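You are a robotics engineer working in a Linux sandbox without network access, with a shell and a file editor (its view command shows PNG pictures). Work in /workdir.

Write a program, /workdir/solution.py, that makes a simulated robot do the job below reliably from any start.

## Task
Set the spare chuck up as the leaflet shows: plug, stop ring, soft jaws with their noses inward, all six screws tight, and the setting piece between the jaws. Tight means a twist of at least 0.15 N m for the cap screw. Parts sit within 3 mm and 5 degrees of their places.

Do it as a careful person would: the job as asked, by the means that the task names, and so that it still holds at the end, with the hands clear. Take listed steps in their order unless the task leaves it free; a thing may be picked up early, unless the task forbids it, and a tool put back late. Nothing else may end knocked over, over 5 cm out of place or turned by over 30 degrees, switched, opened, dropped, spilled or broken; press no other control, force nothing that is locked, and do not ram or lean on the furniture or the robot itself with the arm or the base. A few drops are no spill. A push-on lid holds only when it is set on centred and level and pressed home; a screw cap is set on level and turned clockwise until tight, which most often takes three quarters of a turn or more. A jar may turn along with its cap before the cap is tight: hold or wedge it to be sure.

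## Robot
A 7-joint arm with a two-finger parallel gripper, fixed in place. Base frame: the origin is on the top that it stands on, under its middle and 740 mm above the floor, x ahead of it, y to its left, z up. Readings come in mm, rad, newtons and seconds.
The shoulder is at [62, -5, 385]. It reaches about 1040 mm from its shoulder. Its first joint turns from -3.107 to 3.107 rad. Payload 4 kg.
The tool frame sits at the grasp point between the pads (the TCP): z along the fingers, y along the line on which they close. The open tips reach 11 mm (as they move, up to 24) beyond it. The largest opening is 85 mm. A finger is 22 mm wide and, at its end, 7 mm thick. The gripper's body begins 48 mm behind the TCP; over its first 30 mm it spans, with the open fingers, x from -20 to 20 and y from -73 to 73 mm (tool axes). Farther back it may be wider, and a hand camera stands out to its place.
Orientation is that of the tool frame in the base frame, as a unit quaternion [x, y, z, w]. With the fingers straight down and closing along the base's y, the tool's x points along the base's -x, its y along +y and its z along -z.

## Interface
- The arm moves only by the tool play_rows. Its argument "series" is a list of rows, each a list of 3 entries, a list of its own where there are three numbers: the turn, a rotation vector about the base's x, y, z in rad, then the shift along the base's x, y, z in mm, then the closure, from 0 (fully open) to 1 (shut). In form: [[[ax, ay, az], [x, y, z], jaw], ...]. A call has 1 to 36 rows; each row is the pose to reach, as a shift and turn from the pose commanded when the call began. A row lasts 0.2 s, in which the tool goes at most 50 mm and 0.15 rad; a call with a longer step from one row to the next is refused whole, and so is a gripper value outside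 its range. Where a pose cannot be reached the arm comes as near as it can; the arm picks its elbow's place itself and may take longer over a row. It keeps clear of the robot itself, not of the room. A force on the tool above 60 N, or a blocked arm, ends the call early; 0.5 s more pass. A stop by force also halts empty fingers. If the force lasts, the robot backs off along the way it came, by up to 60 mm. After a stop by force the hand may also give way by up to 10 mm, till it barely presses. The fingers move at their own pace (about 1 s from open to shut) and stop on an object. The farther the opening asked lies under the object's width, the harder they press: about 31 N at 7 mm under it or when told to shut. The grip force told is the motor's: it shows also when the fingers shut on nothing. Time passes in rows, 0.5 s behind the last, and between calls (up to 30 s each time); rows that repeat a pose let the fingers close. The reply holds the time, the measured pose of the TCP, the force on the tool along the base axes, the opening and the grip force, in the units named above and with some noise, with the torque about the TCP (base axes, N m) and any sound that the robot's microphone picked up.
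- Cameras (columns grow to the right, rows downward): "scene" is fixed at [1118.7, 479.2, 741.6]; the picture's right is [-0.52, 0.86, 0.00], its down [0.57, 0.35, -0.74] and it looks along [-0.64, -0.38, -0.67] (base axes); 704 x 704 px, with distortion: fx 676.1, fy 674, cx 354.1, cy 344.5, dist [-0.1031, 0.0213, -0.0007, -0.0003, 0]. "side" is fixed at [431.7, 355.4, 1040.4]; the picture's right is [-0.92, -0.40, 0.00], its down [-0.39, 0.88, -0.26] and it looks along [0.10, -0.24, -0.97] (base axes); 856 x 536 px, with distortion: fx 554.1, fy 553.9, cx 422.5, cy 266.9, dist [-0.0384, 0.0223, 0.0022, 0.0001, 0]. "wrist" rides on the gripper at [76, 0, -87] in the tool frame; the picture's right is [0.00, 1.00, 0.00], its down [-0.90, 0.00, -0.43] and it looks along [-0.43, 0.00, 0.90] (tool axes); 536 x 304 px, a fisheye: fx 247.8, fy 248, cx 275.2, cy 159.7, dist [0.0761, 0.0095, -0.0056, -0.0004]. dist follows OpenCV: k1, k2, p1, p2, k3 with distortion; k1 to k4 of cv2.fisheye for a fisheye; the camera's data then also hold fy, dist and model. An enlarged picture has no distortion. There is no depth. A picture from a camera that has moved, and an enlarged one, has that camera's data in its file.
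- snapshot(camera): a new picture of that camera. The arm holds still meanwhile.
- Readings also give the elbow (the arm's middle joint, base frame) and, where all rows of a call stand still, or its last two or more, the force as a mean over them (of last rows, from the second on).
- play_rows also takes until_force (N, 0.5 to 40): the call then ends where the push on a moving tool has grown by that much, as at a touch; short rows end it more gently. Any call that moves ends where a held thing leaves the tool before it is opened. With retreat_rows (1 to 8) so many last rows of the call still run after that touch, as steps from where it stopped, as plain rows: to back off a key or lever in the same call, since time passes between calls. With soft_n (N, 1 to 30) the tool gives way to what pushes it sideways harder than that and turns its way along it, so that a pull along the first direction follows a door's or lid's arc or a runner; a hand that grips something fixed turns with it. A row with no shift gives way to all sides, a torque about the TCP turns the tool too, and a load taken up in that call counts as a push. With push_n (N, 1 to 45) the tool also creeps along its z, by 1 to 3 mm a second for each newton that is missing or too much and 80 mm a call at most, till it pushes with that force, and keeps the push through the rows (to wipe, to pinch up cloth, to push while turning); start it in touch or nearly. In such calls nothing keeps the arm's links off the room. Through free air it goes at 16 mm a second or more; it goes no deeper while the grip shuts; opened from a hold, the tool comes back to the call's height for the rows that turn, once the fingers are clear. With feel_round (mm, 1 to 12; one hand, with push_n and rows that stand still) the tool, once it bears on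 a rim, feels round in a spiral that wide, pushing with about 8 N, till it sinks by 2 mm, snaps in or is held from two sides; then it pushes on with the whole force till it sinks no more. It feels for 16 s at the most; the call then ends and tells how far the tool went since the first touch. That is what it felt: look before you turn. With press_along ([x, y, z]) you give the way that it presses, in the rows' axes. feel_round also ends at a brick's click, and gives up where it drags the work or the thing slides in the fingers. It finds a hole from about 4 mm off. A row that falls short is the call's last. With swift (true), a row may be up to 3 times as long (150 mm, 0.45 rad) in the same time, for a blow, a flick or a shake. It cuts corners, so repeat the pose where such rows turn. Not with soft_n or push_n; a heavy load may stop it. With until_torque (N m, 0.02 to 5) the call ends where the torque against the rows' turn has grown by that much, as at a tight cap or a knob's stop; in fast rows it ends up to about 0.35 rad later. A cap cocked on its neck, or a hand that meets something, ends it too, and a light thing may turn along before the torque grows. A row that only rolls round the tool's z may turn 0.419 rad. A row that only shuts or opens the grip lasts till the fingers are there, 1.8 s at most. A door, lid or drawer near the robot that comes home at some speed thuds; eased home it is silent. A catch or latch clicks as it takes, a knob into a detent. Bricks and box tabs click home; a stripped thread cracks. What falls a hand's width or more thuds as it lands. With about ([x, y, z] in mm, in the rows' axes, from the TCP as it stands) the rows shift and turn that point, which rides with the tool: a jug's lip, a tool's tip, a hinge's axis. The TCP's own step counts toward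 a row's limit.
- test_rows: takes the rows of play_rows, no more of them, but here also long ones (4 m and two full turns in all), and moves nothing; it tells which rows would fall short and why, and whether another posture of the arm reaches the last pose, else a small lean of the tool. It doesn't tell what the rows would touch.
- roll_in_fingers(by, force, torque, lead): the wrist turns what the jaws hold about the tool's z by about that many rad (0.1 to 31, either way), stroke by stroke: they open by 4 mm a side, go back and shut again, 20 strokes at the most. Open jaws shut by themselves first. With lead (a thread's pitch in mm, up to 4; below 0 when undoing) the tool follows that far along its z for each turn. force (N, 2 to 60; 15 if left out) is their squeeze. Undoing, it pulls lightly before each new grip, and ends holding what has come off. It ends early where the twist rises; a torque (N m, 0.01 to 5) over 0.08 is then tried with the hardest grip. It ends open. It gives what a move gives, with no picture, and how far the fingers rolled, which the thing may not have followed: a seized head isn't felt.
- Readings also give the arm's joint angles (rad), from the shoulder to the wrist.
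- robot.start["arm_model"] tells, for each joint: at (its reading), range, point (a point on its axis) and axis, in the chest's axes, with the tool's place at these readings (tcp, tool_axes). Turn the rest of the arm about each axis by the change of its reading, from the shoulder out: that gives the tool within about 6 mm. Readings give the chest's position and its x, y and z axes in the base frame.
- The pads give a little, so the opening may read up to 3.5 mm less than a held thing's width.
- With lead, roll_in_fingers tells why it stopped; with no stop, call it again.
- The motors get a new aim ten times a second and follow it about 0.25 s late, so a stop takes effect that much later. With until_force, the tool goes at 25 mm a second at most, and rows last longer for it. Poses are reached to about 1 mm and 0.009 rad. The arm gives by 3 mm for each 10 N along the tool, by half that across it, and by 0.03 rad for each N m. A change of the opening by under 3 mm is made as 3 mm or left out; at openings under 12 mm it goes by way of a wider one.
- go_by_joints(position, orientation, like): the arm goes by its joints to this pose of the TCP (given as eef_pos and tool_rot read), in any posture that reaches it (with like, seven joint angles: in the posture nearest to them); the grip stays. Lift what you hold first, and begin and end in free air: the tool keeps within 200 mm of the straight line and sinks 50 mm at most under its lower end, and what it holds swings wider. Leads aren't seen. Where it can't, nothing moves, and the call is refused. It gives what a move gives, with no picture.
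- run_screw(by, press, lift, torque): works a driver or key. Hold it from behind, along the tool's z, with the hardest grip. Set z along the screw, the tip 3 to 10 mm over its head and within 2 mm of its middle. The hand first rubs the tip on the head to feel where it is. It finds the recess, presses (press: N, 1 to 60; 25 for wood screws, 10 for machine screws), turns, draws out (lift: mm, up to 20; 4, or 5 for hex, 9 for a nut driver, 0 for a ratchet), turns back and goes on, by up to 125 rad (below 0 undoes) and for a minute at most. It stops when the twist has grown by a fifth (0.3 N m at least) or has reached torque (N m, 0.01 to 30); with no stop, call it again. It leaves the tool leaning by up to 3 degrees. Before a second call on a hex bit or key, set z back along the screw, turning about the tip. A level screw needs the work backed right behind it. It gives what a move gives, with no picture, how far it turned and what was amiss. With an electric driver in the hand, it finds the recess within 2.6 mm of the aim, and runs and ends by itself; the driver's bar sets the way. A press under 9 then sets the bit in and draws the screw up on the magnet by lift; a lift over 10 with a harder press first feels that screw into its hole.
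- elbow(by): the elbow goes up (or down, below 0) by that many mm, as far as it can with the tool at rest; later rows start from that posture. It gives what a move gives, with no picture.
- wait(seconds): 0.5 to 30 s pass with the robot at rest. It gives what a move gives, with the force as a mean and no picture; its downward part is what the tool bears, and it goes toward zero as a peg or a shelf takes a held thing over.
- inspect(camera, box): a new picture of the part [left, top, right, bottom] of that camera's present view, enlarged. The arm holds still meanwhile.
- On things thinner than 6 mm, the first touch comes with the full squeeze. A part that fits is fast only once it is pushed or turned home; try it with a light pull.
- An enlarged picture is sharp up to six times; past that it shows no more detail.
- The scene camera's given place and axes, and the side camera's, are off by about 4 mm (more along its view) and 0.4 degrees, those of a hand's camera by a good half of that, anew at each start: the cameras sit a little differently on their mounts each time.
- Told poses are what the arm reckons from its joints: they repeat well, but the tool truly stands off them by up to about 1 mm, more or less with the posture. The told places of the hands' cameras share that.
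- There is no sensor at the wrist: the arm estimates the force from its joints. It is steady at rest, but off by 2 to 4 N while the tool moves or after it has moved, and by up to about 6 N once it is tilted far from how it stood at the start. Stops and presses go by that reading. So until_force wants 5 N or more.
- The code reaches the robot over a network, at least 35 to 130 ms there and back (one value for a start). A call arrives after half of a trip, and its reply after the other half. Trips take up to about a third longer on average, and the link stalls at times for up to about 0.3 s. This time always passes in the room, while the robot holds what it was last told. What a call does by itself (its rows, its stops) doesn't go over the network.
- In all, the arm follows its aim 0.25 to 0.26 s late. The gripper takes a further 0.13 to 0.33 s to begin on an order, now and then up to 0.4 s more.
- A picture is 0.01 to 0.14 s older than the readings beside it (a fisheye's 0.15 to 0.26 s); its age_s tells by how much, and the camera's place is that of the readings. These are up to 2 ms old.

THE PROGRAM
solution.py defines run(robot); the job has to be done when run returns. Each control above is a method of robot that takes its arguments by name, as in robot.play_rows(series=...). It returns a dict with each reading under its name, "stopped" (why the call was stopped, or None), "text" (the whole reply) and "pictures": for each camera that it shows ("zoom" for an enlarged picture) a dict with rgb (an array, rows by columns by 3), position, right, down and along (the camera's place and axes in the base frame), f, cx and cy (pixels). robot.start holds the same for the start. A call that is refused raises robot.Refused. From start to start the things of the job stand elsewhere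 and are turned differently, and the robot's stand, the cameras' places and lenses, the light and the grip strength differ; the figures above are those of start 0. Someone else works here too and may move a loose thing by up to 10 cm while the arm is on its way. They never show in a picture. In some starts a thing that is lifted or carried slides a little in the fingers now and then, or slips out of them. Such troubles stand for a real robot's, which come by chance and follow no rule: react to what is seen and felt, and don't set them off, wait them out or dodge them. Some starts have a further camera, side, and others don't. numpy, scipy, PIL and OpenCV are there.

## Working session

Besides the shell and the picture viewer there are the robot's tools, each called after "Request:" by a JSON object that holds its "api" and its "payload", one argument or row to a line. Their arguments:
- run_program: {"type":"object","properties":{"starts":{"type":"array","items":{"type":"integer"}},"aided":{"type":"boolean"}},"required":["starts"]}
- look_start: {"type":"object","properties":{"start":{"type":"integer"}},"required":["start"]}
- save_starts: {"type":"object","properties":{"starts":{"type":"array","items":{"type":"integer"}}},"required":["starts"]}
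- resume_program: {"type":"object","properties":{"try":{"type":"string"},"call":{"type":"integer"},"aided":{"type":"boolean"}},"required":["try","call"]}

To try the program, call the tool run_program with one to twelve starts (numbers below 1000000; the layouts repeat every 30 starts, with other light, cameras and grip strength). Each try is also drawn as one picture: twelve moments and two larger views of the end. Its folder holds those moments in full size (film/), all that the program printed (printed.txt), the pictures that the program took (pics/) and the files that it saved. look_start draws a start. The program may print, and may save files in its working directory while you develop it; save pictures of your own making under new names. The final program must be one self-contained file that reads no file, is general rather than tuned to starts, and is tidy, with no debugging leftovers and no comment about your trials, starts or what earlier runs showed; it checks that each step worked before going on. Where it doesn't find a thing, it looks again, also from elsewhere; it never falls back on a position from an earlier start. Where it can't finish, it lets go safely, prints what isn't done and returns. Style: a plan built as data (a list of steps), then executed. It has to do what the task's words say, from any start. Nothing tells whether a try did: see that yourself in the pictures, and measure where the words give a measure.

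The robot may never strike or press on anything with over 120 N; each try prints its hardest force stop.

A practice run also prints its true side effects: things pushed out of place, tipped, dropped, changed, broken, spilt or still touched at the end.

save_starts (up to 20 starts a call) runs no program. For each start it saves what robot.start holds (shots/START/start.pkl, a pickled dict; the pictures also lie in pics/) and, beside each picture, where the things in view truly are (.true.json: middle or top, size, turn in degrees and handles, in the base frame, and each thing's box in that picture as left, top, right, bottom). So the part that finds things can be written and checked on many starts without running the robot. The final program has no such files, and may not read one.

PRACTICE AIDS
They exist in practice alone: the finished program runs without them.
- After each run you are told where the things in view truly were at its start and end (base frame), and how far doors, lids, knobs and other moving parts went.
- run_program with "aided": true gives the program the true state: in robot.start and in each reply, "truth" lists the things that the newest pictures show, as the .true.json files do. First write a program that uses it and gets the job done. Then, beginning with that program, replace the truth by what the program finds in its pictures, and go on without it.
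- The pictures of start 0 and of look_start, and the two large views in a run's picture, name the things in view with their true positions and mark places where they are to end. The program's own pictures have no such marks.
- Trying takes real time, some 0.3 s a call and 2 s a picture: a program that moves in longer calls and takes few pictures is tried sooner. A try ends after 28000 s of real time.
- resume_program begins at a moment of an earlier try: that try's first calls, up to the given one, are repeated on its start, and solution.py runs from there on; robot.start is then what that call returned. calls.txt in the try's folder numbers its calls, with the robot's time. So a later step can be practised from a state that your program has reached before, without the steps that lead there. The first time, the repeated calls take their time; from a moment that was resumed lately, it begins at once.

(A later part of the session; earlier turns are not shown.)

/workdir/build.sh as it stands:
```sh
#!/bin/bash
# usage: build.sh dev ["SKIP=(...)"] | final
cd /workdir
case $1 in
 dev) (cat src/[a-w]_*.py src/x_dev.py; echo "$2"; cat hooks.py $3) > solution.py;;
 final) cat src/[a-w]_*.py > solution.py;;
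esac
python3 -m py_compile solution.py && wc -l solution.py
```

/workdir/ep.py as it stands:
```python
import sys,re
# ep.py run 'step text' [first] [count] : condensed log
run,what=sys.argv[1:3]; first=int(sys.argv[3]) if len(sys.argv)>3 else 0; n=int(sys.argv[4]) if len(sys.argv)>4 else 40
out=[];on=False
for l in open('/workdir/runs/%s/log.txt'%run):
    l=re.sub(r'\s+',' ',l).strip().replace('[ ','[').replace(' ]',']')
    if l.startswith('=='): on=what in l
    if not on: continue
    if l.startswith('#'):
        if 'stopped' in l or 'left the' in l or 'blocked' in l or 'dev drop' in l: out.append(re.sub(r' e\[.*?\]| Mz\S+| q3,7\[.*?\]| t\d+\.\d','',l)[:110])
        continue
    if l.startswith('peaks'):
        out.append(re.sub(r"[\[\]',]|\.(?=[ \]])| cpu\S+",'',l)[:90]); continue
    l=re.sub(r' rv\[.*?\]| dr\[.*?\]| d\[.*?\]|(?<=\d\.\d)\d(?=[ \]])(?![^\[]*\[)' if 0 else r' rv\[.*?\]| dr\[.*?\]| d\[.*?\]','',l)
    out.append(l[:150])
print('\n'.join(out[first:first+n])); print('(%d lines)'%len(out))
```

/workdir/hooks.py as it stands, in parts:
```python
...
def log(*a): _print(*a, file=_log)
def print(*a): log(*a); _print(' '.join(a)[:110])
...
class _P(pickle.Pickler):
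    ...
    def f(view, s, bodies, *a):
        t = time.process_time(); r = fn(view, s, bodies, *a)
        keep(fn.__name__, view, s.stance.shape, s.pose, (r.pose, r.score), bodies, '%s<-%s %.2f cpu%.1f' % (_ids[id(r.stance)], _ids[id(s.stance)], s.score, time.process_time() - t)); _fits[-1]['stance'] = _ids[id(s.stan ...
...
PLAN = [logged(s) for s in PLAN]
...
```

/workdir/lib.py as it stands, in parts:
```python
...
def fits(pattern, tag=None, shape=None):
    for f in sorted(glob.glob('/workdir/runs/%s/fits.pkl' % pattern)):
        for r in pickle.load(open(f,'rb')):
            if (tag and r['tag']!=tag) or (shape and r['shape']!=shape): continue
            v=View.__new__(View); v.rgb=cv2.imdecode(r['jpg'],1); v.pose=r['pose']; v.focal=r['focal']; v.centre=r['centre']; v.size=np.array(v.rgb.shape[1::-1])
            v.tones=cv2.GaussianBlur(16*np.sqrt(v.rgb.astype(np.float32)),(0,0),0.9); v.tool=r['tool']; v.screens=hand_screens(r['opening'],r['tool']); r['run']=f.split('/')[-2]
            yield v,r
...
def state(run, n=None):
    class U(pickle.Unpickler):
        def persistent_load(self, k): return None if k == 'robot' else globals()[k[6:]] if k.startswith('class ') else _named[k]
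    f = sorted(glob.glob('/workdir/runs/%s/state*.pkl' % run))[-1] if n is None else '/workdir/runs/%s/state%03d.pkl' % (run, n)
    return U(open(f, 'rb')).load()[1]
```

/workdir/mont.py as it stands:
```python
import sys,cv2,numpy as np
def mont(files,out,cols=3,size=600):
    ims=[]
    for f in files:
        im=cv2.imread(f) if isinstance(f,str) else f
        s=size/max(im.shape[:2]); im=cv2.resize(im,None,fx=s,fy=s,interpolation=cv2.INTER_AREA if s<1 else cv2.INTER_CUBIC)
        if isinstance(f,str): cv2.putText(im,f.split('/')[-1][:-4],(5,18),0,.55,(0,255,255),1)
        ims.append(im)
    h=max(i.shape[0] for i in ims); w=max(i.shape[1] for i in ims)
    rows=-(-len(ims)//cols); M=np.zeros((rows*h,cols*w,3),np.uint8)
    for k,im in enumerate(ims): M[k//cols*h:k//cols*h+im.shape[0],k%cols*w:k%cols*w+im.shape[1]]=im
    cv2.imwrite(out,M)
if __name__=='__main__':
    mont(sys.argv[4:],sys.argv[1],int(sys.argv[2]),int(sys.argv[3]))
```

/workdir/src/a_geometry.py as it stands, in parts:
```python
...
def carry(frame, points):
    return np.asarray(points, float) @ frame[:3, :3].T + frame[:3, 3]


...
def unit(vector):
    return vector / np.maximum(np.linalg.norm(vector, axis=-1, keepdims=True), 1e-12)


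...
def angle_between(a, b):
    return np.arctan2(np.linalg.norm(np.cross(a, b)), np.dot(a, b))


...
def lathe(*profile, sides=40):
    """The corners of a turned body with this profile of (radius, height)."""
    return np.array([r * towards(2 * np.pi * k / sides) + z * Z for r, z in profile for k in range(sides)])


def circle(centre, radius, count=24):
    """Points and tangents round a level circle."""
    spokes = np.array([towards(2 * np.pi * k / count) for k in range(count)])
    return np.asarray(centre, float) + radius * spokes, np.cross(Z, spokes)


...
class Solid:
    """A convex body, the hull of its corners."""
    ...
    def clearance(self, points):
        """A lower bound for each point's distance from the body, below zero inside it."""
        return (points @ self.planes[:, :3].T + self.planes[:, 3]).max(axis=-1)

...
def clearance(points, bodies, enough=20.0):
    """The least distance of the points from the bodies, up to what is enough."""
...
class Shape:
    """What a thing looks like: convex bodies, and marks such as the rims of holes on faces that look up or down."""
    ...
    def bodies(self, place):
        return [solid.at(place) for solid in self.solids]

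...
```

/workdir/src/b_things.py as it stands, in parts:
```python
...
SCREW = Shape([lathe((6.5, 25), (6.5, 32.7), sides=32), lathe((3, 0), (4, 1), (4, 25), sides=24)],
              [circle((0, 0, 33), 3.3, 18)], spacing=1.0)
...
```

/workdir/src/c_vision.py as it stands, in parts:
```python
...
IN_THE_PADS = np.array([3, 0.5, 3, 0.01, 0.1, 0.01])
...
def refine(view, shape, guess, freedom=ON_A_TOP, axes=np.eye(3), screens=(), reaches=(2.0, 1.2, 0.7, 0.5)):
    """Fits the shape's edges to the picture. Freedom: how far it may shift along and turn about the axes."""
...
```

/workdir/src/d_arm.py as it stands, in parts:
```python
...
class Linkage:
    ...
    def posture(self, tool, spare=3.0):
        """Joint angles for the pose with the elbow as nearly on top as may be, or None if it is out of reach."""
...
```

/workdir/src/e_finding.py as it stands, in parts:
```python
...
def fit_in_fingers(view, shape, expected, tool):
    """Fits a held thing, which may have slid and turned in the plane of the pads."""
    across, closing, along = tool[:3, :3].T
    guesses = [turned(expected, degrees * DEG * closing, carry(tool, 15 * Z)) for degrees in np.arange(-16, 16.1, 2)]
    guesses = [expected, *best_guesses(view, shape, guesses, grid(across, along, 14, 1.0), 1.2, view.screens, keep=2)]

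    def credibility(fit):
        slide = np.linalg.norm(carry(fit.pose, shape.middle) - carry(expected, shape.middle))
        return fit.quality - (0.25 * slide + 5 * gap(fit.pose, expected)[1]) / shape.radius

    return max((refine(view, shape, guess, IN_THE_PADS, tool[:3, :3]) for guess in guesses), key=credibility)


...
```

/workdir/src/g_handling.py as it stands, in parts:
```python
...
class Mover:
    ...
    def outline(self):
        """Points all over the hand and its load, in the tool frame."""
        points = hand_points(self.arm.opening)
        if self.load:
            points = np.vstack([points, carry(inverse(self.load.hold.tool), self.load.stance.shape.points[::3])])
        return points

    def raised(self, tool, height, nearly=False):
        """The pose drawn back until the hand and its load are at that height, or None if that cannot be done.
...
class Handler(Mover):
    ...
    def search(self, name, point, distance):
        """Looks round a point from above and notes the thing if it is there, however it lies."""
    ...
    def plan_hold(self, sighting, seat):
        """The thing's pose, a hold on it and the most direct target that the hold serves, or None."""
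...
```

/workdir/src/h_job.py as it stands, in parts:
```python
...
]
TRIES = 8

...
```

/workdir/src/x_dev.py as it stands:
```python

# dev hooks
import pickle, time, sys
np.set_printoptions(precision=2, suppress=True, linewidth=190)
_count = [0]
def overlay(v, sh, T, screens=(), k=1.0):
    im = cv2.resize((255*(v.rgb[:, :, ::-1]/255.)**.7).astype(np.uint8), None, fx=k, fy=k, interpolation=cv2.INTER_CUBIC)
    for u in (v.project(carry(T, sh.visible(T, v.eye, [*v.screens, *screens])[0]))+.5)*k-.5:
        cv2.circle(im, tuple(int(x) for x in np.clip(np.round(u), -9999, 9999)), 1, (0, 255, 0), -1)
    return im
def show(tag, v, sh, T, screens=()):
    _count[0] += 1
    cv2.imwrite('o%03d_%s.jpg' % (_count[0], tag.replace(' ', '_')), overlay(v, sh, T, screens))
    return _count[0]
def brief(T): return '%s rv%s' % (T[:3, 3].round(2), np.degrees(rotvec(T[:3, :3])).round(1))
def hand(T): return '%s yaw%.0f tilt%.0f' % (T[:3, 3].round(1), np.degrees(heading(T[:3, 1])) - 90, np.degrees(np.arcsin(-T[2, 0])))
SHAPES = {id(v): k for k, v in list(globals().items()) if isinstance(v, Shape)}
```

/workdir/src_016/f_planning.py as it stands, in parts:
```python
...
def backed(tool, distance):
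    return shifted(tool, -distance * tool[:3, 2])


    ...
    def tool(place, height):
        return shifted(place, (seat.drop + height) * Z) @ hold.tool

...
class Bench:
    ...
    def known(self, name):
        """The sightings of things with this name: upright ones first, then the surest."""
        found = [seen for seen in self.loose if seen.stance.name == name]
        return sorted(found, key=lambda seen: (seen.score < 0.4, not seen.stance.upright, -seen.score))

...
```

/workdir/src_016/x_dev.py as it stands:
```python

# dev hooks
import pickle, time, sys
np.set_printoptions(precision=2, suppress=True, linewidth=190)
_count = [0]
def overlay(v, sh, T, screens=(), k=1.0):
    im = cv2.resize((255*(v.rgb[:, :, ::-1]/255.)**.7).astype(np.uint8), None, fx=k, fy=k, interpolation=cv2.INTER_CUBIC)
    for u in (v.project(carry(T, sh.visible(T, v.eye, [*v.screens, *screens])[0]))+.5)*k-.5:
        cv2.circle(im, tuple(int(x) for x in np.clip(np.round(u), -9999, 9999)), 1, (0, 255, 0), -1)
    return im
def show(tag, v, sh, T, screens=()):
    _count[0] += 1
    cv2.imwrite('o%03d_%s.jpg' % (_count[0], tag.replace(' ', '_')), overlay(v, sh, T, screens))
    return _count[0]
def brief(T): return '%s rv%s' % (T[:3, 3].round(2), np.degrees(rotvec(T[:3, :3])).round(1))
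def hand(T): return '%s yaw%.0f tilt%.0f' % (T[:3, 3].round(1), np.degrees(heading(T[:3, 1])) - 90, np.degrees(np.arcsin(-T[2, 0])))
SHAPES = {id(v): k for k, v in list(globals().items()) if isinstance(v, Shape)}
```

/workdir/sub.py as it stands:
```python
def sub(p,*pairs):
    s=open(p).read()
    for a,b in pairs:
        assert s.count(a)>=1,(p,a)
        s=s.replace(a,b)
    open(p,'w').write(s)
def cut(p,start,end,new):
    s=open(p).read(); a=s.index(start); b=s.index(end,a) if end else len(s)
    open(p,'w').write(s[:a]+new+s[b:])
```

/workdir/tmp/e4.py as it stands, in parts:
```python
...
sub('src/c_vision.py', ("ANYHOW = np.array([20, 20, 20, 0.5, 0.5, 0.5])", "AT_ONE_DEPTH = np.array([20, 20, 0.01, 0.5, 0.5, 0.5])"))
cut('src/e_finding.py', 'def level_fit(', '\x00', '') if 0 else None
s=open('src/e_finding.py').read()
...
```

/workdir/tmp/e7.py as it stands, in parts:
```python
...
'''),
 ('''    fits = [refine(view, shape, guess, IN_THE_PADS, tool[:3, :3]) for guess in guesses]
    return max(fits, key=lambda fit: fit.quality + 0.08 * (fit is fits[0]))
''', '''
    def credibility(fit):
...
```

```bash
cd /workdir && python3 - <<'EOF'
from sub import *
sub('src/e_finding.py', ('''    return max((refine(view, shape, guess, IN_THE_PADS, tool[:3, :3]) for guess in guesses), key=credibility)
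''', '''    fits = [refine(view, shape, guess, IN_THE_PADS, tool[:3, :3]) for guess in guesses]
    return max(fits, key=lambda fit: credibility(fit) + 0.06 * (fit is fits[0]))
'''))
EOF
cat > tmp/c3.py <<'EOF'
exec(open('/workdir/lib.py').read())
up=[(v,r) for v,r in fits('020*','examine','SCREW') if r['fit'][1]>.7 and abs(r['fit'][0][2,3]-6)<.2][::2]
ly=[(v,r) for v,r in fits('020*','leaning_fit','SCREW') if r['fit'][1]>.7 and abs(r['fit'][0][2,3]-3.9)<.4 and abs(r['fit'][0][2,2])<.2]
hd=[(v,r) for v,r in fits('020*','check_hold','SCREW') if r['fit'][1]>.7 and abs(np.degrees(angle_between(r['guess'][:3,2],v.eye-carry(r['guess'],29*Z)))-41)<6][::2]
print(len(up),len(ly),len(hd))
def test(rh,ch,rs,top,cs,sock):
    sh=Shape([lathe((rh-ch*.5,25),(rh,25+ch*.5),(rh,top-ch),(rh-ch,top),sides=32) if ch else lathe((rh,25),(rh,top),sides=32), lathe((rs-cs,0),(rs,cs),(rs,25),sides=24)],[circle((0,0,33),sock,18)],spacing=1.0)
    a=[refine(v,sh,r['fit'][0],screens=[Solid(b) for b in r['bodies']]).quality for v,r in up]
    b=[refine(v,sh,r['fit'][0],np.array([20,20,.01,.1,.1,.5])).quality for v,r in ly]
    c=[refine(v,sh,r['guess'],IN_THE_PADS,v.tool[:3,:3],reaches=(2,1.2,.7,.5,.5,.5)) for v,r in hd]
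    d=[unit(carry(r['guess'],29*Z)-v.eye)@(carry(f.pose,29*Z)-carry(r['guess'],29*Z)) for f,(v,r) in zip(c,hd)]
    print((rh,ch,rs,top,cs,sock),'up %.2f lying %.2f held %.2f depth %.1f+-%.1f'%(np.mean(a),np.mean(b),np.mean([f.quality for f in c]),np.mean(d),np.std(d)))
for p in [(6.5,0,4,32.7,1,3.3),(6.35,0,4,32.7,1,3.3),(6.5,.6,4,33,1,3.3),(6.5,1,4,33,1,3.3),(6.45,.6,3.85,33,1,3.3),(6.45,.6,3.7,33,1,3.3),(6.45,.6,3.85,33,1,3.1),(6.45,.6,3.85,33,1,3.5),(6.4,0,3.85,32.6,1,3.3)]: test(*p)
EOF
timeout 550 python3 tmp/c3.py
```

```text
22 27 5
(6.5, 0, 4, 32.7, 1, 3.3) up 0.80 lying 0.76 held 0.79 depth 0.5+-0.3
(6.35, 0, 4, 32.7, 1, 3.3) up 0.70 lying 0.74 held 0.78 depth 0.0+-0.7
(6.5, 0.6, 4, 33, 1, 3.3) up 0.66 lying 0.71 held 0.75 depth -1.7+-0.2
(6.5, 1, 4, 33, 1, 3.3) up 0.57 lying 0.64 held 0.70 depth -3.5+-1.4
(6.45, 0.6, 3.85, 33, 1, 3.3) up 0.63 lying 0.74 held 0.77 depth -3.2+-0.1
(6.45, 0.6, 3.7, 33, 1, 3.3) up 0.63 lying 0.74 held 0.64 depth -3.5+-0.2
(6.45, 0.6, 3.85, 33, 1, 3.1) up 0.68 lying 0.74 held 0.76 depth -3.3+-0.3
(6.45, 0.6, 3.85, 33, 1, 3.5) up 0.64 lying 0.75 held 0.80 depth -3.1+-0.2
(6.4, 0, 3.85, 32.6, 1, 3.3) up 0.77 lying 0.77 held 0.77 depth -1.5+-0.5
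```

```bash
cd /workdir && sed -i 's/^TRIES = 8/TRIES = 10/' src/h_job.py && ./build.sh dev "SKIP=('tighten','key','piece'); DROPS={'screw':.5}; DROP_SPAN=170; SEED=2"
```

```text
2027 solution.py
```

Request:
{"api": "run_program", "payload": {
  "starts": [2,20,8,24,5,48]
}}

```text
start 2: the program ran to its end; ended at 709 s after 385 calls; force stops 0; side effects: none; picture: runs/021_start2/film.png
truly, at the start (base frame, mm): bore plug middle [559.0, 652.0, 15.0], turned 72.0 degrees; stop ring middle [667.0, 495.0, 8.0], turned 16.0 degrees; setting piece middle [194.0, 60.0, 20.0], turned 26.0 degrees; soft jaw middle [444.0, 521.0, 14.0], turned 68.0 degrees; soft jaw middle [541.0, 516.0, 14.0], turned -134.0 degrees; soft jaw middle [592.0, 386.0, 14.0], turned -31.0 degrees; cap screw middle [180.0, 297.0, 23.0], turned 45.0 degrees; cap screw middle [157.0, 274.0, 23.0], turned 45.0 degrees; cap screw middle [134.0, 252.0, 23.0], turned 45.0 degrees; cap screw middle [205.0, 271.0, 23.0], turned 45.0 degrees; cap screw middle [182.0, 249.0, 23.0], turned 45.0 degrees; cap screw middle [160.0, 226.0, 23.0], turned 45.0 degrees; t-handle hex key middle [297.0, 155.0, 64.0], turned -135.0 degrees; leaflet middle [636.0, 169.0, 133.0], turned -139.0 degrees
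truly, at the end (base frame, mm): bore plug middle [410.0, 325.0, 69.0], turned -99.0 degrees; stop ring middle [410.0, 325.0, 78.0], turned -14.0 degrees; setting piece middle [194.0, 60.0, 20.0], turned 26.0 degrees; soft jaw middle [451.0, 284.0, 93.0], turned -45.0 degrees; soft jaw middle [425.0, 381.0, 93.0], turned 75.0 degrees; soft jaw middle [354.0, 310.0, 93.0], turned -165.0 degrees; cap screw middle [253.0, 343.0, 5.0], turned 100.0 degrees; cap screw middle [429.0, 397.0, 95.0], turned -159.0 degrees; cap screw middle [463.0, 273.0, 95.0], turned 177.0 degrees; cap screw middle [366.0, 313.0, 95.0], turned 26.0 degrees; cap screw middle [422.0, 370.0, 95.0], turned 61.0 degrees; cap screw middle [443.0, 293.0, 95.0], turned 37.0 degrees; t-handle hex key middle [297.0, 155.0, 64.0], turned -135.0 degrees; leaflet middle [636.0, 169.0, 133.0], turned -139.0 degrees
Trying to put in screw 2: the screw slipped out of the fingers.
Trying to put in screw 3: the screw slipped out of the fingers.
Trying to put in screw 4: the screw slipped out of the fingers.
Trying to put in screw 5: the screw slipped out of the fingers.
Trying to put in screw 6: the screw slipped out of the fingers.
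Trying to put in screw 6: the screw slipped out of the fingers.
Trying to put in screw 6: there is no free way for the hand.
Trying to put in screw 6: there is no free way for the hand.
Trying to put in screw 6: there is no free way for the hand.
Trying to put in screw 6: there is no free way for the hand.
Trying to put in screw 6: there is no free way for the hand.
Trying to put in screw 6: there is no free way for the hand.
Trying to put in screw 6: there is no free way for the hand.
Trying to put in screw 6: there is no free way for the hand.
Not done: put in screw 6; take the hand clear

start 20: the program ran to its end; ended at 1331 s after 736 calls; force stops 0; side effects: none; picture: runs/021_start20/film.png
truly, at the start (base frame, mm): bore plug middle [850.0, 143.0, 15.0], turned -3.0 degrees; stop ring middle [877.0, 7.0, 8.0], turned -20.0 degrees; setting piece middle [193.0, -91.0, 20.0], turned 3.0 degrees; soft jaw middle [614.0, 150.0, 14.0], turned 40.0 degrees; soft jaw middle [712.0, 25.0, 14.0], turned -180.0 degrees; soft jaw middle [703.0, -61.0, 14.0], turned -56.0 degrees; cap screw middle [337.0, 133.0, 23.0], turned 0.0 degrees; cap screw middle [302.0, 164.0, 5.0], turned 93.0 degrees; cap screw middle [273.0, 133.0, 23.0], turned 0.0 degrees; cap screw middle [337.0, 97.0, 23.0], turned 0.0 degrees; cap screw middle [305.0, 97.0, 23.0], turned 0.0 degrees; cap screw middle [273.0, 97.0, 23.0], turned 0.0 degrees; t-handle hex key middle [320.0, -50.0, 64.0], turned 180.0 degrees
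truly, at the end (base frame, mm): bore plug middle [520.0, -10.0, 69.0], turned 157.0 degrees; stop ring middle [520.0, -10.0, 78.0], turned -155.0 degrees; setting piece middle [193.0, -91.0, 20.0], turned 3.0 degrees; soft jaw middle [570.0, 19.0, 93.0], turned 30.0 degrees; soft jaw middle [470.0, 19.0, 93.0], turned 150.0 degrees; soft jaw middle [520.0, -68.0, 93.0], turned -90.0 degrees; cap screw middle [509.0, -86.0, 111.0], turned 109.0 degrees; cap screw middle [520.0, -56.0, 95.0], turned 94.0 degrees; cap screw middle [584.0, 27.0, 95.0], turned -4.0 degrees; cap screw middle [456.0, 27.0, 95.0], turned -19.0 degrees; cap screw middle [480.0, 13.0, 95.0], turned -2.0 degrees; cap screw middle [560.0, 13.0, 95.0], turned 41.0 degrees; t-handle hex key middle [320.0, -50.0, 64.0], turned 180.0 degrees; leaflet middle [622.0, -275.0, 133.0], turned 178.0 degrees
Trying to put in screw 1: the screw slipped out of the fingers.
Trying to put in screw 5: the screw slipped out of the fingers.
Trying to put in screw 5: no screw was found that the hand can take.
Trying to put in screw 5: the screw slipped out of the fingers.
Trying to put in screw 5: the screw slipped out of the fingers.
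Trying to put in screw 6: the fingers did not get hold of the screw.
The chuck is set up.

start 8: the program ran to its end; ended at 573 s after 353 calls; force stops 0; side effects: none; picture: runs/021_start8/film.png
truly, at the start (base frame, mm): bore plug middle [856.0, 107.0, 15.0], turned 5.0 degrees; stop ring middle [826.0, -80.0, 8.0], turned 25.0 degrees; setting piece middle [164.0, 54.0, 20.0], turned 1.0 degrees; soft jaw middle [611.0, 130.0, 14.0], turned -20.0 degrees; soft jaw middle [742.0, 71.0, 14.0], turned -166.0 degrees; soft jaw middle [695.0, -87.0, 14.0], turned -40.0 degrees; cap screw middle [426.0, 173.0, 5.0], turned 19.0 degrees; cap screw middle [305.0, 133.0, 23.0], turned 0.0 degrees; cap screw middle [273.0, 133.0, 23.0], turned 0.0 degrees; cap screw middle [337.0, 97.0, 23.0], turned 0.0 degrees; cap screw middle [305.0, 97.0, 23.0], turned 0.0 degrees; cap screw middle [273.0, 97.0, 23.0], turned 0.0 degrees
truly, at the end (base frame, mm): bore plug middle [520.0, -10.0, 69.0], turned 0.0 degrees; stop ring middle [520.0, -10.0, 78.0], turned 8.0 degrees; setting piece middle [164.0, 54.0, 20.0], turned 1.0 degrees; soft jaw middle [520.0, -68.0, 93.0], turned -90.0 degrees; soft jaw middle [570.0, 19.0, 93.0], turned 30.0 degrees; soft jaw middle [470.0, 19.0, 93.0], turned 150.0 degrees; cap screw middle [520.0, -84.0, 95.0], turned 178.0 degrees; cap screw middle [456.0, 27.0, 95.0], turned -31.0 degrees; cap screw middle [584.0, 27.0, 95.0], turned -17.0 degrees; cap screw middle [520.0, -56.0, 95.0], turned -2.0 degrees; cap screw middle [480.0, 13.0, 95.0], turned -14.0 degrees; cap screw middle [560.0, 13.0, 95.0], turned -17.0 degrees; t-handle hex key middle [320.0, -50.0, 64.0], turned 180.0 degrees; leaflet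 middle [539.0, -321.0, 133.0], turned -178.0 degrees
Trying to put in screw 2: the screw slipped out of the fingers.
Trying to put in screw 3: the screw slipped out of the fingers.
Trying to put in screw 4: the screw slipped out of the fingers.
Trying to put in screw 6: the screw is not held so that it can be set down.
The chuck is set up.

start 24: the program ran to its end; ended at 655 s after 381 calls; force stops 0; side effects: none; picture: runs/021_start24/film.png
truly, at the start (base frame, mm): bore plug middle [460.0, 715.0, 15.0], turned 56.0 degrees; stop ring middle [650.0, 590.0, 8.0], turned 159.0 degrees; setting piece middle [185.0, 118.0, 20.0], turned 14.0 degrees; soft jaw middle [332.0, 624.0, 14.0], turned 31.0 degrees; soft jaw middle [483.0, 573.0, 14.0], turned -105.0 degrees; soft jaw middle [563.0, 509.0, 14.0], turned 16.0 degrees; cap screw middle [109.0, 368.0, 23.0], turned 45.0 degrees; cap screw middle [86.0, 345.0, 23.0], turned 45.0 degrees; cap screw middle [64.0, 322.0, 23.0], turned 45.0 degrees; cap screw middle [134.0, 342.0, 23.0], turned 45.0 degrees; cap screw middle [112.0, 320.0, 23.0], turned 45.0 degrees; cap screw middle [89.0, 297.0, 23.0], turned 45.0 degrees; t-handle hex key middle [226.0, 226.0, 64.0], turned -135.0 degrees; leaflet middle [497.0, 223.0, 133.0], turned -131.0 degrees
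truly, at the end (base frame, mm): bore plug middle [339.0, 396.0, 69.0], turned -143.0 degrees; stop ring middle [339.0, 396.0, 78.0], turned 0.0 degrees; setting piece middle [185.0, 118.0, 20.0], turned 14.0 degrees; soft jaw middle [381.0, 355.0, 93.0], turned -45.0 degrees; soft jaw middle [354.0, 452.0, 93.0], turned 75.0 degrees; soft jaw middle [283.0, 381.0, 93.0], turned -165.0 degrees; cap screw middle [268.0, 377.0, 95.0], turned -141.0 degrees; cap screw middle [351.0, 440.0, 95.0], turned 58.0 degrees; cap screw middle [372.0, 363.0, 95.0], turned 21.0 degrees; cap screw middle [359.0, 467.0, 95.0], turned 44.0 degrees; cap screw middle [392.0, 344.0, 95.0], turned -174.0 degrees; cap screw middle [295.0, 384.0, 95.0], turned 166.0 degrees; t-handle hex key middle [226.0, 226.0, 64.0], turned -135.0 degrees; leaflet middle [497.0, 223.0, 133.0], turned -131.0 degrees
Trying to put in screw 1: the screw slipped out of the fingers.
Trying to put in screw 1: the robot refused go_by_joints: it found no way there; nothing moved.
Trying to put in screw 2: the screw slipped out of the fingers.
Trying to put in screw 5: the screw slipped out of the fingers.
Trying to put in screw 5: the fingers did not get hold of the screw.
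Trying to put in screw 5: the screw is not held so that it can be set down.
The chuck is set up.

start 5: the program ran to its end; ended at 438 s after 286 calls; force stops 0; side effects: none; picture: runs/021_start5/film.png
truly, at the start (base frame, mm): bore plug middle [515.0, 651.0, 15.0], turned 69.0 degrees; stop ring middle [607.0, 506.0, 8.0], turned 3.0 degrees; setting piece middle [176.0, 121.0, 20.0], turned 24.0 degrees; soft jaw middle [427.0, 537.0, 14.0], turned 26.0 degrees; soft jaw middle [505.0, 509.0, 14.0], turned -140.0 degrees; soft jaw middle [590.0, 380.0, 14.0], turned -134.0 degrees; cap screw middle [180.0, 297.0, 23.0], turned 45.0 degrees; cap screw middle [157.0, 274.0, 23.0], turned 45.0 degrees; cap screw middle [134.0, 252.0, 23.0], turned 45.0 degrees; cap screw middle [205.0, 271.0, 23.0], turned 45.0 degrees; cap screw middle [182.0, 249.0, 23.0], turned 45.0 degrees; cap screw middle [160.0, 226.0, 23.0], turned 45.0 degrees; t-handle hex key middle [297.0, 155.0, 64.0], turned -135.0 degrees; leaflet middle [684.0, 180.0, 133.0], turned -136.0 degrees
truly, at the end (base frame, mm): bore plug middle [410.0, 325.0, 69.0], turned -144.0 degrees; stop ring middle [410.0, 325.0, 78.0], turned -18.0 degrees; setting piece middle [176.0, 121.0, 20.0], turned 24.0 degrees; soft jaw middle [354.0, 310.0, 93.0], turned -165.0 degrees; soft jaw middle [451.0, 284.0, 93.0], turned -45.0 degrees; soft jaw middle [425.0, 381.0, 93.0], turned 75.0 degrees; cap screw middle [339.0, 306.0, 95.0], turned 46.0 degrees; cap screw middle [429.0, 397.0, 95.0], turned 37.0 degrees; cap screw middle [463.0, 273.0, 95.0], turned 75.0 degrees; cap screw middle [366.0, 313.0, 95.0], turned 43.0 degrees; cap screw middle [422.0, 370.0,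 95.0], turned 52.0 degrees; cap screw middle [443.0, 293.0, 95.0], turned 16.0 degrees; t-handle hex key middle [297.0, 155.0, 64.0], turned -135.0 degrees; leaflet middle [684.0, 180.0, 133.0], turned -136.0 degrees
Trying to put in screw 2: the screw slipped out of the fingers.
Trying to put in screw 2: the screw slipped out of the fingers.
Trying to put in screw 4: the screw slipped out of the fingers.
Trying to put in screw 5: the screw slipped out of the fingers.
The chuck is set up.

start 48: the program ran to its end; ended at 883 s after 519 calls; force stops 0; side effects: none; picture: runs/021_start48/film.png
truly, at the start (base frame, mm): bore plug middle [863.0, 119.0, 15.0], turned 0.0 degrees; stop ring middle [788.0, -67.0, 8.0], turned -36.0 degrees; setting piece middle [190.0, -83.0, 20.0], turned -25.0 degrees; soft jaw middle [636.0, 167.0, 14.0], turned -56.0 degrees; soft jaw middle [724.0, 109.0, 14.0], turned -154.0 degrees; soft jaw middle [674.0, 15.0, 14.0], turned -106.0 degrees; cap screw middle [337.0, 133.0, 23.0], turned 0.0 degrees; cap screw middle [305.0, 133.0, 23.0], turned 0.0 degrees; cap screw middle [273.0, 133.0, 23.0], turned 0.0 degrees; cap screw middle [337.0, 97.0, 23.0], turned 0.0 degrees; cap screw middle [305.0, 97.0, 23.0], turned 0.0 degrees; cap screw middle [273.0, 97.0, 23.0], turned 0.0 degrees; t-handle hex key middle [320.0, -50.0, 64.0], turned 180.0 degrees
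truly, at the end (base frame, mm): bore plug middle [520.0, -10.0, 69.0], turned -165.0 degrees; stop ring middle [520.0, -10.0, 78.0], turned -54.0 degrees; setting piece middle [190.0, -83.0, 20.0], turned -25.0 degrees; soft jaw middle [570.0, 19.0, 93.0], turned 30.0 degrees; soft jaw middle [470.0, 19.0, 93.0], turned 150.0 degrees; soft jaw middle [520.0, -68.0, 93.0], turned -90.0 degrees; cap screw middle [520.0, -56.0, 95.0], turned 45.0 degrees; cap screw middle [456.0, 27.0, 95.0], turned -19.0 degrees; cap screw middle [584.0, 27.0, 95.0], turned -163.0 degrees; cap screw middle [520.0, -84.0, 95.0], turned 0.0 degrees; cap screw middle [480.0, 13.0, 95.0], turned -16.0 degrees; cap screw middle [560.0, 13.0, 95.0], turned -150.0 degrees; leaflet middle [557.0, -236.0, 133.0], turned -176.0 degrees; t-handle hex key middle [320.0, -50.0, 64.0], turned 180.0 degrees
Trying to put in screw 1: the screw slipped out of the fingers.
Trying to put in screw 2: the screw slipped out of the fingers.
Trying to put in screw 4: the screw slipped out of the fingers.
Trying to put in screw 5: the screw slipped out of the fingers.
Trying to put in screw 5: the screw slipped out of the fingers.
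Trying to put in screw 6: the screw is not held so that it can be set down.
Trying to put in screw 6: the screw is not held so that it can be set down.
Trying to put in screw 6: the screw is not held so that it can be set down.
Trying to put in screw 6: the screw is not held so that it can be set down.
Trying to put in screw 6: the screw is not held so that it can be set down.
The chuck is set up.
```

```bash
cd /workdir && F="peaks\|search SCREW q0.[0-5]\|level_fit"; python3 ep.py 021_start2 'screw 6' 0 200 | grep -v "$F" | tail -n 28 | head -n 14; echo; python3 ep.py 021_start20 'screw 6' 0 300 | grep -v "$F" | tail -n 12;  echo; python3 ep.py 021_start48 'screw 6' 0 300 | grep -v "$F" | head -n 24; grep -h "confirm SCREW" runs/021_start20/log.txt | cut -c1-150
```

```text
o129 leaning_fit SCREW q0.39 at [200.38 282.43 27.32] TOPPLED9<-TOPPLED9 0.30 cpu0.9
o131 leaning_fit SCREW q0.40 at [209.38 249.72 53.06] TOPPLED12<-TOPPLED12 0.30 cpu0.9
plan TOPPLED9 w13 [232.7 337.3 28.2] yaw16 tilt44 -> SCREW_IN_BLOCK [339. 306. 78.] drop14 cpu0.9
Trying to put in screw 6: there is no free way for the hand.
== put in screw 6 (call 384, t 661, wall 618)
plan TOPPLED9 w13 [232.7 337.3 28.2] yaw16 tilt44 -> SCREW_IN_BLOCK [339. 306. 78.] drop14 cpu0.9
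Trying to put in screw 6: there is no free way for the hand.
== put in screw 6 (call 384, t 661, wall 624)
plan TOPPLED9 w13 [232.7 337.3 28.2] yaw16 tilt44 -> SCREW_IN_BLOCK [339. 306. 78.] drop14 cpu0.9
Trying to put in screw 6: there is no free way for the hand.
== put in screw 6 (call 384, t 661, wall 629)
plan TOPPLED9 w13 [232.7 337.3 28.2] yaw16 tilt44 -> SCREW_IN_BLOCK [339. 306. 78.] drop14 cpu0.9
Trying to put in screw 6: there is no free way for the hand.
== put in screw 6 (call 384, t 661, wall 634)

plan TOPPLED9 w13 [702.8 21.9 28.7] yaw67 tilt43 -> SCREW_IN_BLOCK [520. -84. 78.] drop14 cpu0.8
o295 check_hold SCREW q0.86 at [525.03 -83.14 122.92]
#714 play7 [505. -88.1 153.3] yaw-166 tilt-28 F[-0.1, -0.2, 1.4] w11.8 stopped in row 4: the force on the tool
o296 check_hold SCREW q0.70 at [519.55 -84.91 118.74]
#718 play7 [503.7 -88. 153.4] yaw-166 tilt-28 F[-1.2, -0.4, 1.0] w11.8 stopped in row 4: the force on the tool
o297 check_hold SCREW q0.81 at [518.89 -84.71 117.2]
#722 play7 [505.6 -87.8 152.9] yaw-166 tilt-28 F[-0.8, 0.6, 0.0] w11.8 stopped in row 5: the force on the tool
o298 check_hold SCREW q0.73 at [519.48 -84.19 120.02]
#726 play7 [502.1 -88.8 151.9] yaw-166 tilt-28 F[-1.3, 0.0, -1.0] w11.8 stopped in row 5: the force on the too
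o299 check_hold SCREW q0.69 at [517.78 -85.96 120.97]
o300 confirm SCREW q0.62 at [519.86 -83.53 78.83] gap 0.8
(151 lines)

== put in screw 6 (call 364, t 617, wall 568)
plan TOPPLED9 None cpu0.1
push ('[374.5 86.4 26.8] yaw-90 tilt-0', array([374., 146., 27.])) cpu6.1
#369 play12 [375.6 89.7 27.] yaw-90 tilt-0 F[2.3, 2.4, -0.1] w0.0 stopped in row 3: the force on the tool chan
o128 leaning_fit SCREW q0.66 at [369.56 139.71 5.79] TOPPLED9<-TOPPLED11 0.63 cpu0.9
o130 leaning_fit SCREW q0.72 at [369.51 139. 3.53] TOPPLED9<-TOPPLED12 0.53 cpu1.0
o132 leaning_fit SCREW q0.00 at [334.64 143.18 21.26] TOPPLED11<-TOPPLED11 0.39 cpu0.9
o134 leaning_fit SCREW q0.36 at [272.42 132.2 24.53] TOPPLED9<-TOPPLED12 0.31 cpu0.9
o136 leaning_fit SCREW q0.33 at [304.54 100.29 22.96] TOPPLED9<-TOPPLED9 0.30 cpu0.8
o138 leaning_fit SCREW q0.54 at [422.08 80.61 10.37] TOPPLED11<-TOPPLED11 0.26 cpu1.0
o140 leaning_fit SCREW q0.26 at [275.76 116.09 23.88] TOPPLED9<-TOPPLED12 0.28 cpu0.9
plan TOPPLED9 None cpu0.1
push ('[375.7 91.7 26.7] yaw-90 tilt-0', array([376., 152., 27.])) cpu6.8
o146 leaning_fit SCREW q0.00 at [372.02 161.43 0.73] TOPPLED11<-TOPPLED11 0.63 cpu1.0
o148 leaning_fit SCREW q0.75 at [350.43 190.38 3.84] TOPPLED9<-TOPPLED12 0.50 cpu1.0
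plan TOPPLED9 w13 [367.9 165.7 30.1] yaw-235 tilt15 -> TOPPLED9 [710. 56. 4.] drop0 cpu3.5
o149 examine SCREW q0.79 at [350.38 189.96 4.71]
plan TOPPLED9 w33 [359.8 176.5 26.7] yaw-145 tilt0 -> TOPPLED9 [710. 56. 4.] drop0 cpu3.5
o151 examine SCREW q0.70 at [351.05 190.27 4.71]
o153 leaning_fit SCREW q0.72 at [354.37 182.89 2.13] TOPPLED9<-TOPPLED9 1.79 cpu1.0
plan TOPPLED9 w33 [360.6 177. 26.7] yaw-144 tilt0 -> TOPPLED9 [710. 56. 4.] drop0 cpu3.5
o154 check_hold SCREW q0.67 at [712.9 58.13 13.09]
plan TOPPLED9 w13 [686.9 87.6 26.8] yaw-54 tilt46 -> SCREW_IN_BLOCK [521. -84. 78.] drop14 cpu0.9
o155 examine SCREW q0.82 at [712.66 55.14 3.87]
  o035 confirm SCREW q0.83 at [560.63  12.81  79.63] rv[ -0.5   0.5 -60.9] d[0.01 0.53 1.23] dr[ 0.   0.6 -0. ] gap 1.4
  o038 confirm SCREW q0.87 at [585.21  26.86  79.45] rv[ 0.1  0.6 -0.8] d[0.1  0.86 1.  ] dr[ 0.2  0.7 -0. ] gap 1.4
  o041 confirm SCREW q0.82 at [481.21  13.16  79.24] rv[ 0.   0.5 -0.9] d[ 0.22 -0.35  1.09] dr[ 0.2  0.7 -0.1] gap 1.1
  o052 confirm SCREW q0.72 at [456.67  26.98  79.  ] rv[  0.1   0.5 -15.8] d[-0.3  -0.92  0.94] dr[0.3 0.6 0. ] gap 1.3
  o184 confirm SCREW q0.85 at [520.84 -56.2   79.48] rv[ 0.7  0.3 89.3] d[ 1.06 -0.18  1.12] dr[0.1 0.8 0.1] gap 1.4
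  o300 confirm SCREW q0.62 at [519.86 -83.53  78.83] rv[-0.2 -0.1 14.2] d[0.28 0.59 0.44] dr[-0.1  0.  -0. ] gap 0.8
```

```bash
cd /workdir && python3 mont.py tmp/m.png 3 400 runs/021_start20/o29[569]* runs/021_start20/o300* runs/021_start20/o184* runs/021_start20/o294* && grep -A9 "o299 check" runs/021_start20/log.txt | cut -c1-150;  python3 ep.py 021_start48 'screw 6' 0 300 | grep -v "peaks\|search SCREW q0.[0-5]\|level_fit" | tail -n +25 | head -n 16; grep "check_hold" runs/021_start48/log.txt | tail -n 12 | cut -c1-140
```

```text
  o299 check_hold SCREW q0.69 at [517.78 -85.96 120.97] rv[ 0.2  0.1 13.9] d[ 0.46  0.08 -0.97] dr[ 0. -0.  0.] 
    #729 t1323.5 play4 [501.3 -87.  156.2] yaw-166 tilt-28 e[-1.5  0.1 -0. ] F[-0.8, -0.1, -2.3] Mz0.02 w11.8 q3,7[0.1 2.5]  
    #730 t1325.5 play7 [501.4 -87.1 138.6] yaw-166 tilt-28 e[-1.4 -0.   1.4] F[-1.6, -0.1, 4.4] Mz-0.01 w11.8 q3,7[0.2 2.6]  
    #731 t1327.0 play1 [501.3 -87.1 138.2] yaw-166 tilt-28 e[-1.5 -0.   1. ] F[-0.8, -0.4, 0.2] Mz0.02 w20.1 q3,7[0.2 2.6]  
    #732 t1328.2 play3 [501.  -87.4 183. ] yaw-166 tilt-28 e[-1.8 -0.3  0.8] F[-1.8, -1.7, -0.5] Mz0.02 w20.1 q3,7[-0.   2.2]  
  o300 confirm SCREW q0.62 at [519.86 -83.53  78.83] rv[-0.2 -0.1 14.2] d[0.28 0.59 0.44] dr[-0.1  0.  -0. ] gap 0.8
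== take the hand clear  (call 733, t 1328, wall 1270)
    #734 t1330.7 go_b [502.6 -87.3 226.2] yaw-166 tilt-28 e[-0.2 -0.2 -0.4] F[-0.5, 0.1, 0.3] Mz-0.01 w20.1 q3,7[-0.   1.7]  
The chuck is set up.
wall 1270.9307718276978 cpu 358.488413014
plan TOPPLED9 w13 [689.2 86.9 26.8] yaw-54 tilt46 -> SCREW_IN_BLOCK [521. -84. 78.] drop14 cpu0.8
Trying to put in screw 6: the screw is not held so that it can be set down.
== put in screw 6 (call 426, t 764, wall 709)
o157 check_hold SCREW q0.81 at [710.78 59.43 23.2]
plan TOPPLED9 w13 [683.9 85.4 26.8] yaw-45 tilt46 -> SCREW_IN_BLOCK [521. -84. 78.] drop14 cpu0.8
o158 examine SCREW q0.75 at [713.2 55.72 3.87]
o160 leaning_fit SCREW q0.80 at [710.49 58.04 3.78] TOPPLED9<-TOPPLED9 2.00 cpu0.1
plan TOPPLED9 w13 [684.2 86. 28.5] yaw-47 tilt43 -> SCREW_IN_BLOCK [521. -84. 78.] drop14 cpu0.8
Trying to put in screw 6: the screw is not held so that it can be set down.
== put in screw 6 (call 442, t 785, wall 725)
o161 check_hold SCREW q0.85 at [713.21 55.97 20.2]
plan TOPPLED9 w13 [683.9 85.4 26.8] yaw-45 tilt46 -> SCREW_IN_BLOCK [521. -84. 78.] drop14 cpu0.8
o162 examine SCREW q0.77 at [714.62 57.85 3.87]
o164 leaning_fit SCREW q0.82 at [711.82 59.74 3.71] TOPPLED9<-TOPPLED9 2.00 cpu0.1
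plan TOPPLED9 w13 [686.9 85.9 26.8] yaw-45 tilt46 -> SCREW_IN_BLOCK [521. -84. 78.] drop14 cpu0.8
Trying to put in screw 6: the screw is not held so that it can be set down.
  o076 check_hold SCREW q0.75 at [584.31  27.99 121.46] rv[ 0.2 -1.9  0.7] d[ 0.6   0.07 -1.03] dr[-0.   1.9 -0. ] 
  o079 check_hold SCREW q0.77 at [478.    11.81 117.76] rv[  0.   -1.1 -14.5] d[-2.18  0.19  2.45] dr[-0.1  1.1 -0. ] 
  o087 check_hold SCREW q0.69 at [455.18  26.46 119.91] rv[-0.1  0.   0.6] d[-0.43  0.11  0.49] dr[ 0.1 -0.2  0. ] 
  o119 check_hold SCREW q0.81 at [522.16 -56.46 118.81] rv[ 0.4 -2.2 15.4] d[-0.17  0.16  1.72] dr[0.  2.2 0. ] 
  o120 check_hold SCREW q0.78 at [520.79 -56.28 121.05] rv[ 0.  -0.6 15.4] d[0.08 0.09 0.05] dr[0.  0.4 0. ] 
  o154 check_hold SCREW q0.67 at [712.9   58.13  13.09] rv[-88.1  47.8 100.6] d[-3.45  0.21  4.44] dr[-0.3  2.6  0.4] 
  o157 check_hold SCREW q0.81 at [710.78  59.43  23.2 ] rv[-92.9  38.3 106.8] d[ 1.06  0.15 -1.48] dr[0. 2. 0.] 
  o161 check_hold SCREW q0.85 at [713.21  55.97  20.2 ] rv[-91.2  37.8 107.5] d[-0.67  0.07  2.36] dr[0.  3.1 0. ] 
  o165 check_hold SCREW q0.82 at [711.48  57.87  23.03] rv[-93.   38.8 106.5] d[-0.03  0.18 -1.01] dr[0.1 1.7 0. ] 
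  o169 check_hold SCREW q0.87 at [710.48  58.77  22.53] rv[-92.9  38.4 106.2] d[ 1.39  0.18 -1.57] dr[0.  1.8 0. ] 
  o172 check_hold SCREW q0.81 at [711.76  57.86  22.43] rv[-92.6  38.4 106.8] d[ 0.25  0.12 -0.54] dr[0.  2.1 0. ] 
  o175 check_hold SCREW q0.77 at [520.86 -83.95 121.65] rv[ 0.4 -1.8 15.4] d[ 0.49  0.1  -0.94] dr[0.  1.7 0. ] 
```

View /workdir/tmp/m.png

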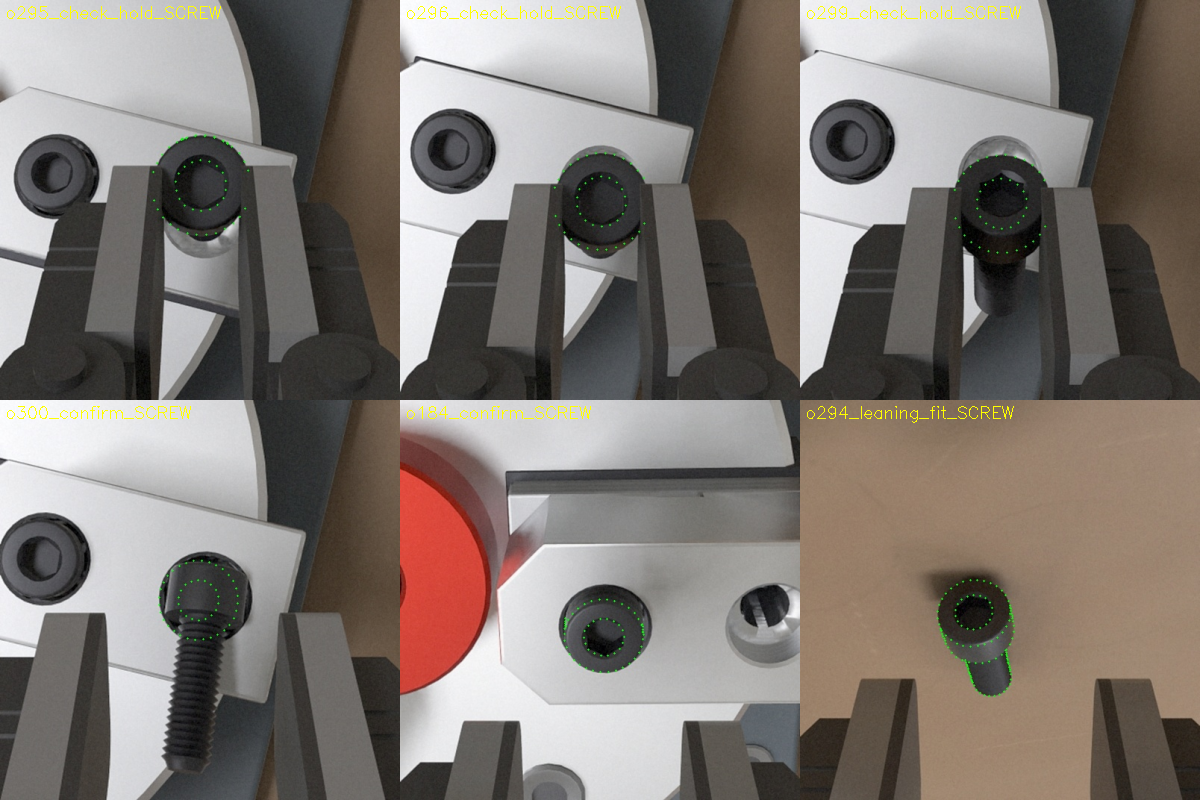

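```bash
cd /workdir && python3 - <<'EOF'
import re,glob,collections
Q=collections.defaultdict(list)
for f in sorted(glob.glob('runs/0[12][0189]_*/log.txt')):
    for l in open(f):
        m=re.search(r'confirm (\w+) q(\S+)',l)
        if m: Q[m[1]].append(float(m[2]))
for k,v in Q.items(): print(k,len(v),sorted(v)[:14])
for f in sorted(glob.glob('runs/021_*/log.txt')):
    L=[l for l in open(f) if l.startswith('  plan') or 'Trying' in l or 'examine' in l or 'check_hold' in l]
    for i,l in enumerate(L):
        if '-> TOPPLED11' in l and i+1<len(L) and 'check_hold' in L[i+1]:
            print(f[9:16],l[7:80].strip(),'=>',' | '.join(re.sub(r' +',' ',x.strip())[:46] for x in L[i+2:i+4]))
EOF
cat > tmp/c4.py <<'EOF'
exec(open('/workdir/lib.py').read())
job=state('021_start2',384); arm=job.arm; print(hand(arm.aim),arm.joints)
s=job.bench.known('screw')[0]; seat=[x for x in PLAN if x.what=='put in screw 6'][0].arguments[0]; seat=seat._replace(place=job.chuck@seat.place)
p,h,t=job.plan_hold(s,seat); goal=backed(p@h.tool,45); print(hand(goal),arm.linkage.posture(goal))
pts=job.outline(); bodies=job.bench.bodies(); print('clear',clearance(carry(goal,pts),bodies),clearance(carry(arm.aim,pts),bodies))
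for hh in (52,70,100,128,180,290): print(hh,[None if r is None else hand(r) for r in (job.raised(arm.aim,hh),job.raised(goal,hh))])
EOF
python3 tmp/c4.py
```

```text
PLUG 29 [0.61, 0.63, 0.63, 0.63, 0.64, 0.64, 0.64, 0.65, 0.65, 0.65, 0.68, 0.69, 0.7, 0.7]
RING 29 [0.72, 0.81, 0.83, 0.84, 0.85, 0.85, 0.86, 0.86, 0.87, 0.87, 0.87, 0.87, 0.87, 0.88]
JAW 86 [0.79, 0.81, 0.81, 0.81, 0.82, 0.82, 0.83, 0.83, 0.83, 0.83, 0.83, 0.83, 0.84, 0.84]
SCREW 137 [0.48, 0.53, 0.62, 0.62, 0.66, 0.68, 0.69, 0.7, 0.7, 0.7, 0.71, 0.71, 0.71, 0.71]
KEY 5 [0.72, 0.74, 0.76, 0.84, 0.9]
PIECE 9 [0.84, 0.84, 0.84, 0.85, 0.87, 0.9, 0.9, 0.91, 0.93]
start2/ TOPPLED9 w13 [511.9 467.4  28.6] yaw-253 tilt30 -> TOPPLED11 [507. 483. => plan TOPPLED11 w13 [506.6 483. 48.9] yaw-135 t | o052 examine SCREW q0.89 at [506.66 482.54 0. 
start2/ TOPPLED9 w13 [225.2 366.4  29.4] yaw-138 tilt-30 -> TOPPLED11 [478. 511. => plan TOPPLED11 w13 [477.7 510.7 48.9] yaw-135  | o071 examine SCREW q0.89 at [479.22 510.82 0. 
start20 TOPPLED9 w13 [346.   46.6  28.6] yaw-228 tilt-30 -> TOPPLED11 [701.  31. => plan TOPPLED11 w13 [700.8 30.5 48.9] yaw-180 t | o032 examine SCREW q0.84 at [702.03 29.56 0. ]
start20 TOPPLED9 w13 [695.2  94.8  28.6] yaw70 tilt30 -> TOPPLED11 [701.  71.   0 => plan TOPPLED11 w13 [700.6 70.5 48.9] yaw-180 t | o182 examine SCREW q0.87 at [700.67 71.31 0. ]
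start24 TOPPLED9 w13 [481.4 513.1  28.6] yaw-209 tilt30 -> TOPPLED11 [467. 522. => plan TOPPLED11 w13 [467.2 521.9 48.9] yaw-135  | o114 examine SCREW q0.86 at [468.35 521.53 0. 
start48 TOPPLED9 w13 [692.7  14.2  28.6] yaw62 tilt30 -> TOPPLED11 [700.  29.   0 => plan TOPPLED11 w13 [700.2 29. 48.9] yaw-180 ti | o051 examine SCREW q0.87 at [700.2 29.13 0. ] 
start8/ TOPPLED9 w13 [691.4 -25.   28.6] yaw60 tilt30 -> TOPPLED11 [700. -10.   0 => plan TOPPLED11 w13 [699.7 -10.2 48.9] yaw-180  | o072 examine SCREW q0.87 at [699.47 -10.3 0. ]
[266.3 312.6 174.9] yaw-150 tilt-25 [ 1.21  0.47  0.01  2.44 -1.19 -0.29  0.54]
[202.5 328.8  60.5] yaw16 tilt44 [ 1.81  1.08 -0.    2.36 -1.24 -0.83  2.73]
clear 4.8872129967660385 20.0
52 ['[266.3 312.6 174.9] yaw-150 tilt-25', '[202.5 328.8  67.2] yaw16 tilt44']
70 ['[266.3 312.6 174.9] yaw-150 tilt-25', '[202.5 328.8  85.2] yaw16 tilt44']
100 ['[266.3 312.6 174.9] yaw-150 tilt-25', '[202.5 328.8 115.2] yaw16 tilt44']
128 ['[266.3 312.6 174.9] yaw-150 tilt-25', '[202.5 328.8 143.2] yaw16 tilt44']
180 ['[266.3 312.6 194.2] yaw-150 tilt-25', None]
290 ['[266.3 312.6 304.2] yaw-150 tilt-25', '[202.5 328.8 305.2] yaw16 tilt44']
```

```bash
cd /workdir && python3 - <<'EOF'
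import re,glob,collections
from mont import mont
import cv2
fs=[]
for f in sorted(glob.glob('runs/0[12][0189]_*/log.txt')):
    for l in open(f):
        m=re.search(r'(o\d+) confirm SCREW q(\S+)',l)
        if m and float(m[2])<.695:
            g=glob.glob(f[:-7]+m[1]+'*')[0]; im=cv2.imread(g); h,w=im.shape[:2]; im=im[h//4:3*h//4,w//4:3*w//4].copy(); cv2.putText(im,m[2],(5,30),0,1,(0,255,255),2); fs.append(im); print(f[5:-8],m[1],m[2],l[-10:].strip())
mont(fs,'tmp/m.png',4,280)
EOF
```

```text
018_start8 o058 0.53 ] gap 1.2
019_start0 o145 0.66 ] gap 0.5
019_start2 o058 0.69 ] gap 0.8
019_start3 o049 0.62 ] gap 0.5
020_start17 o030 0.68 ] gap 0.8
020_start2 o042 0.48 ] gap 1.1
021_start20 o300 0.62 ] gap 0.8
```

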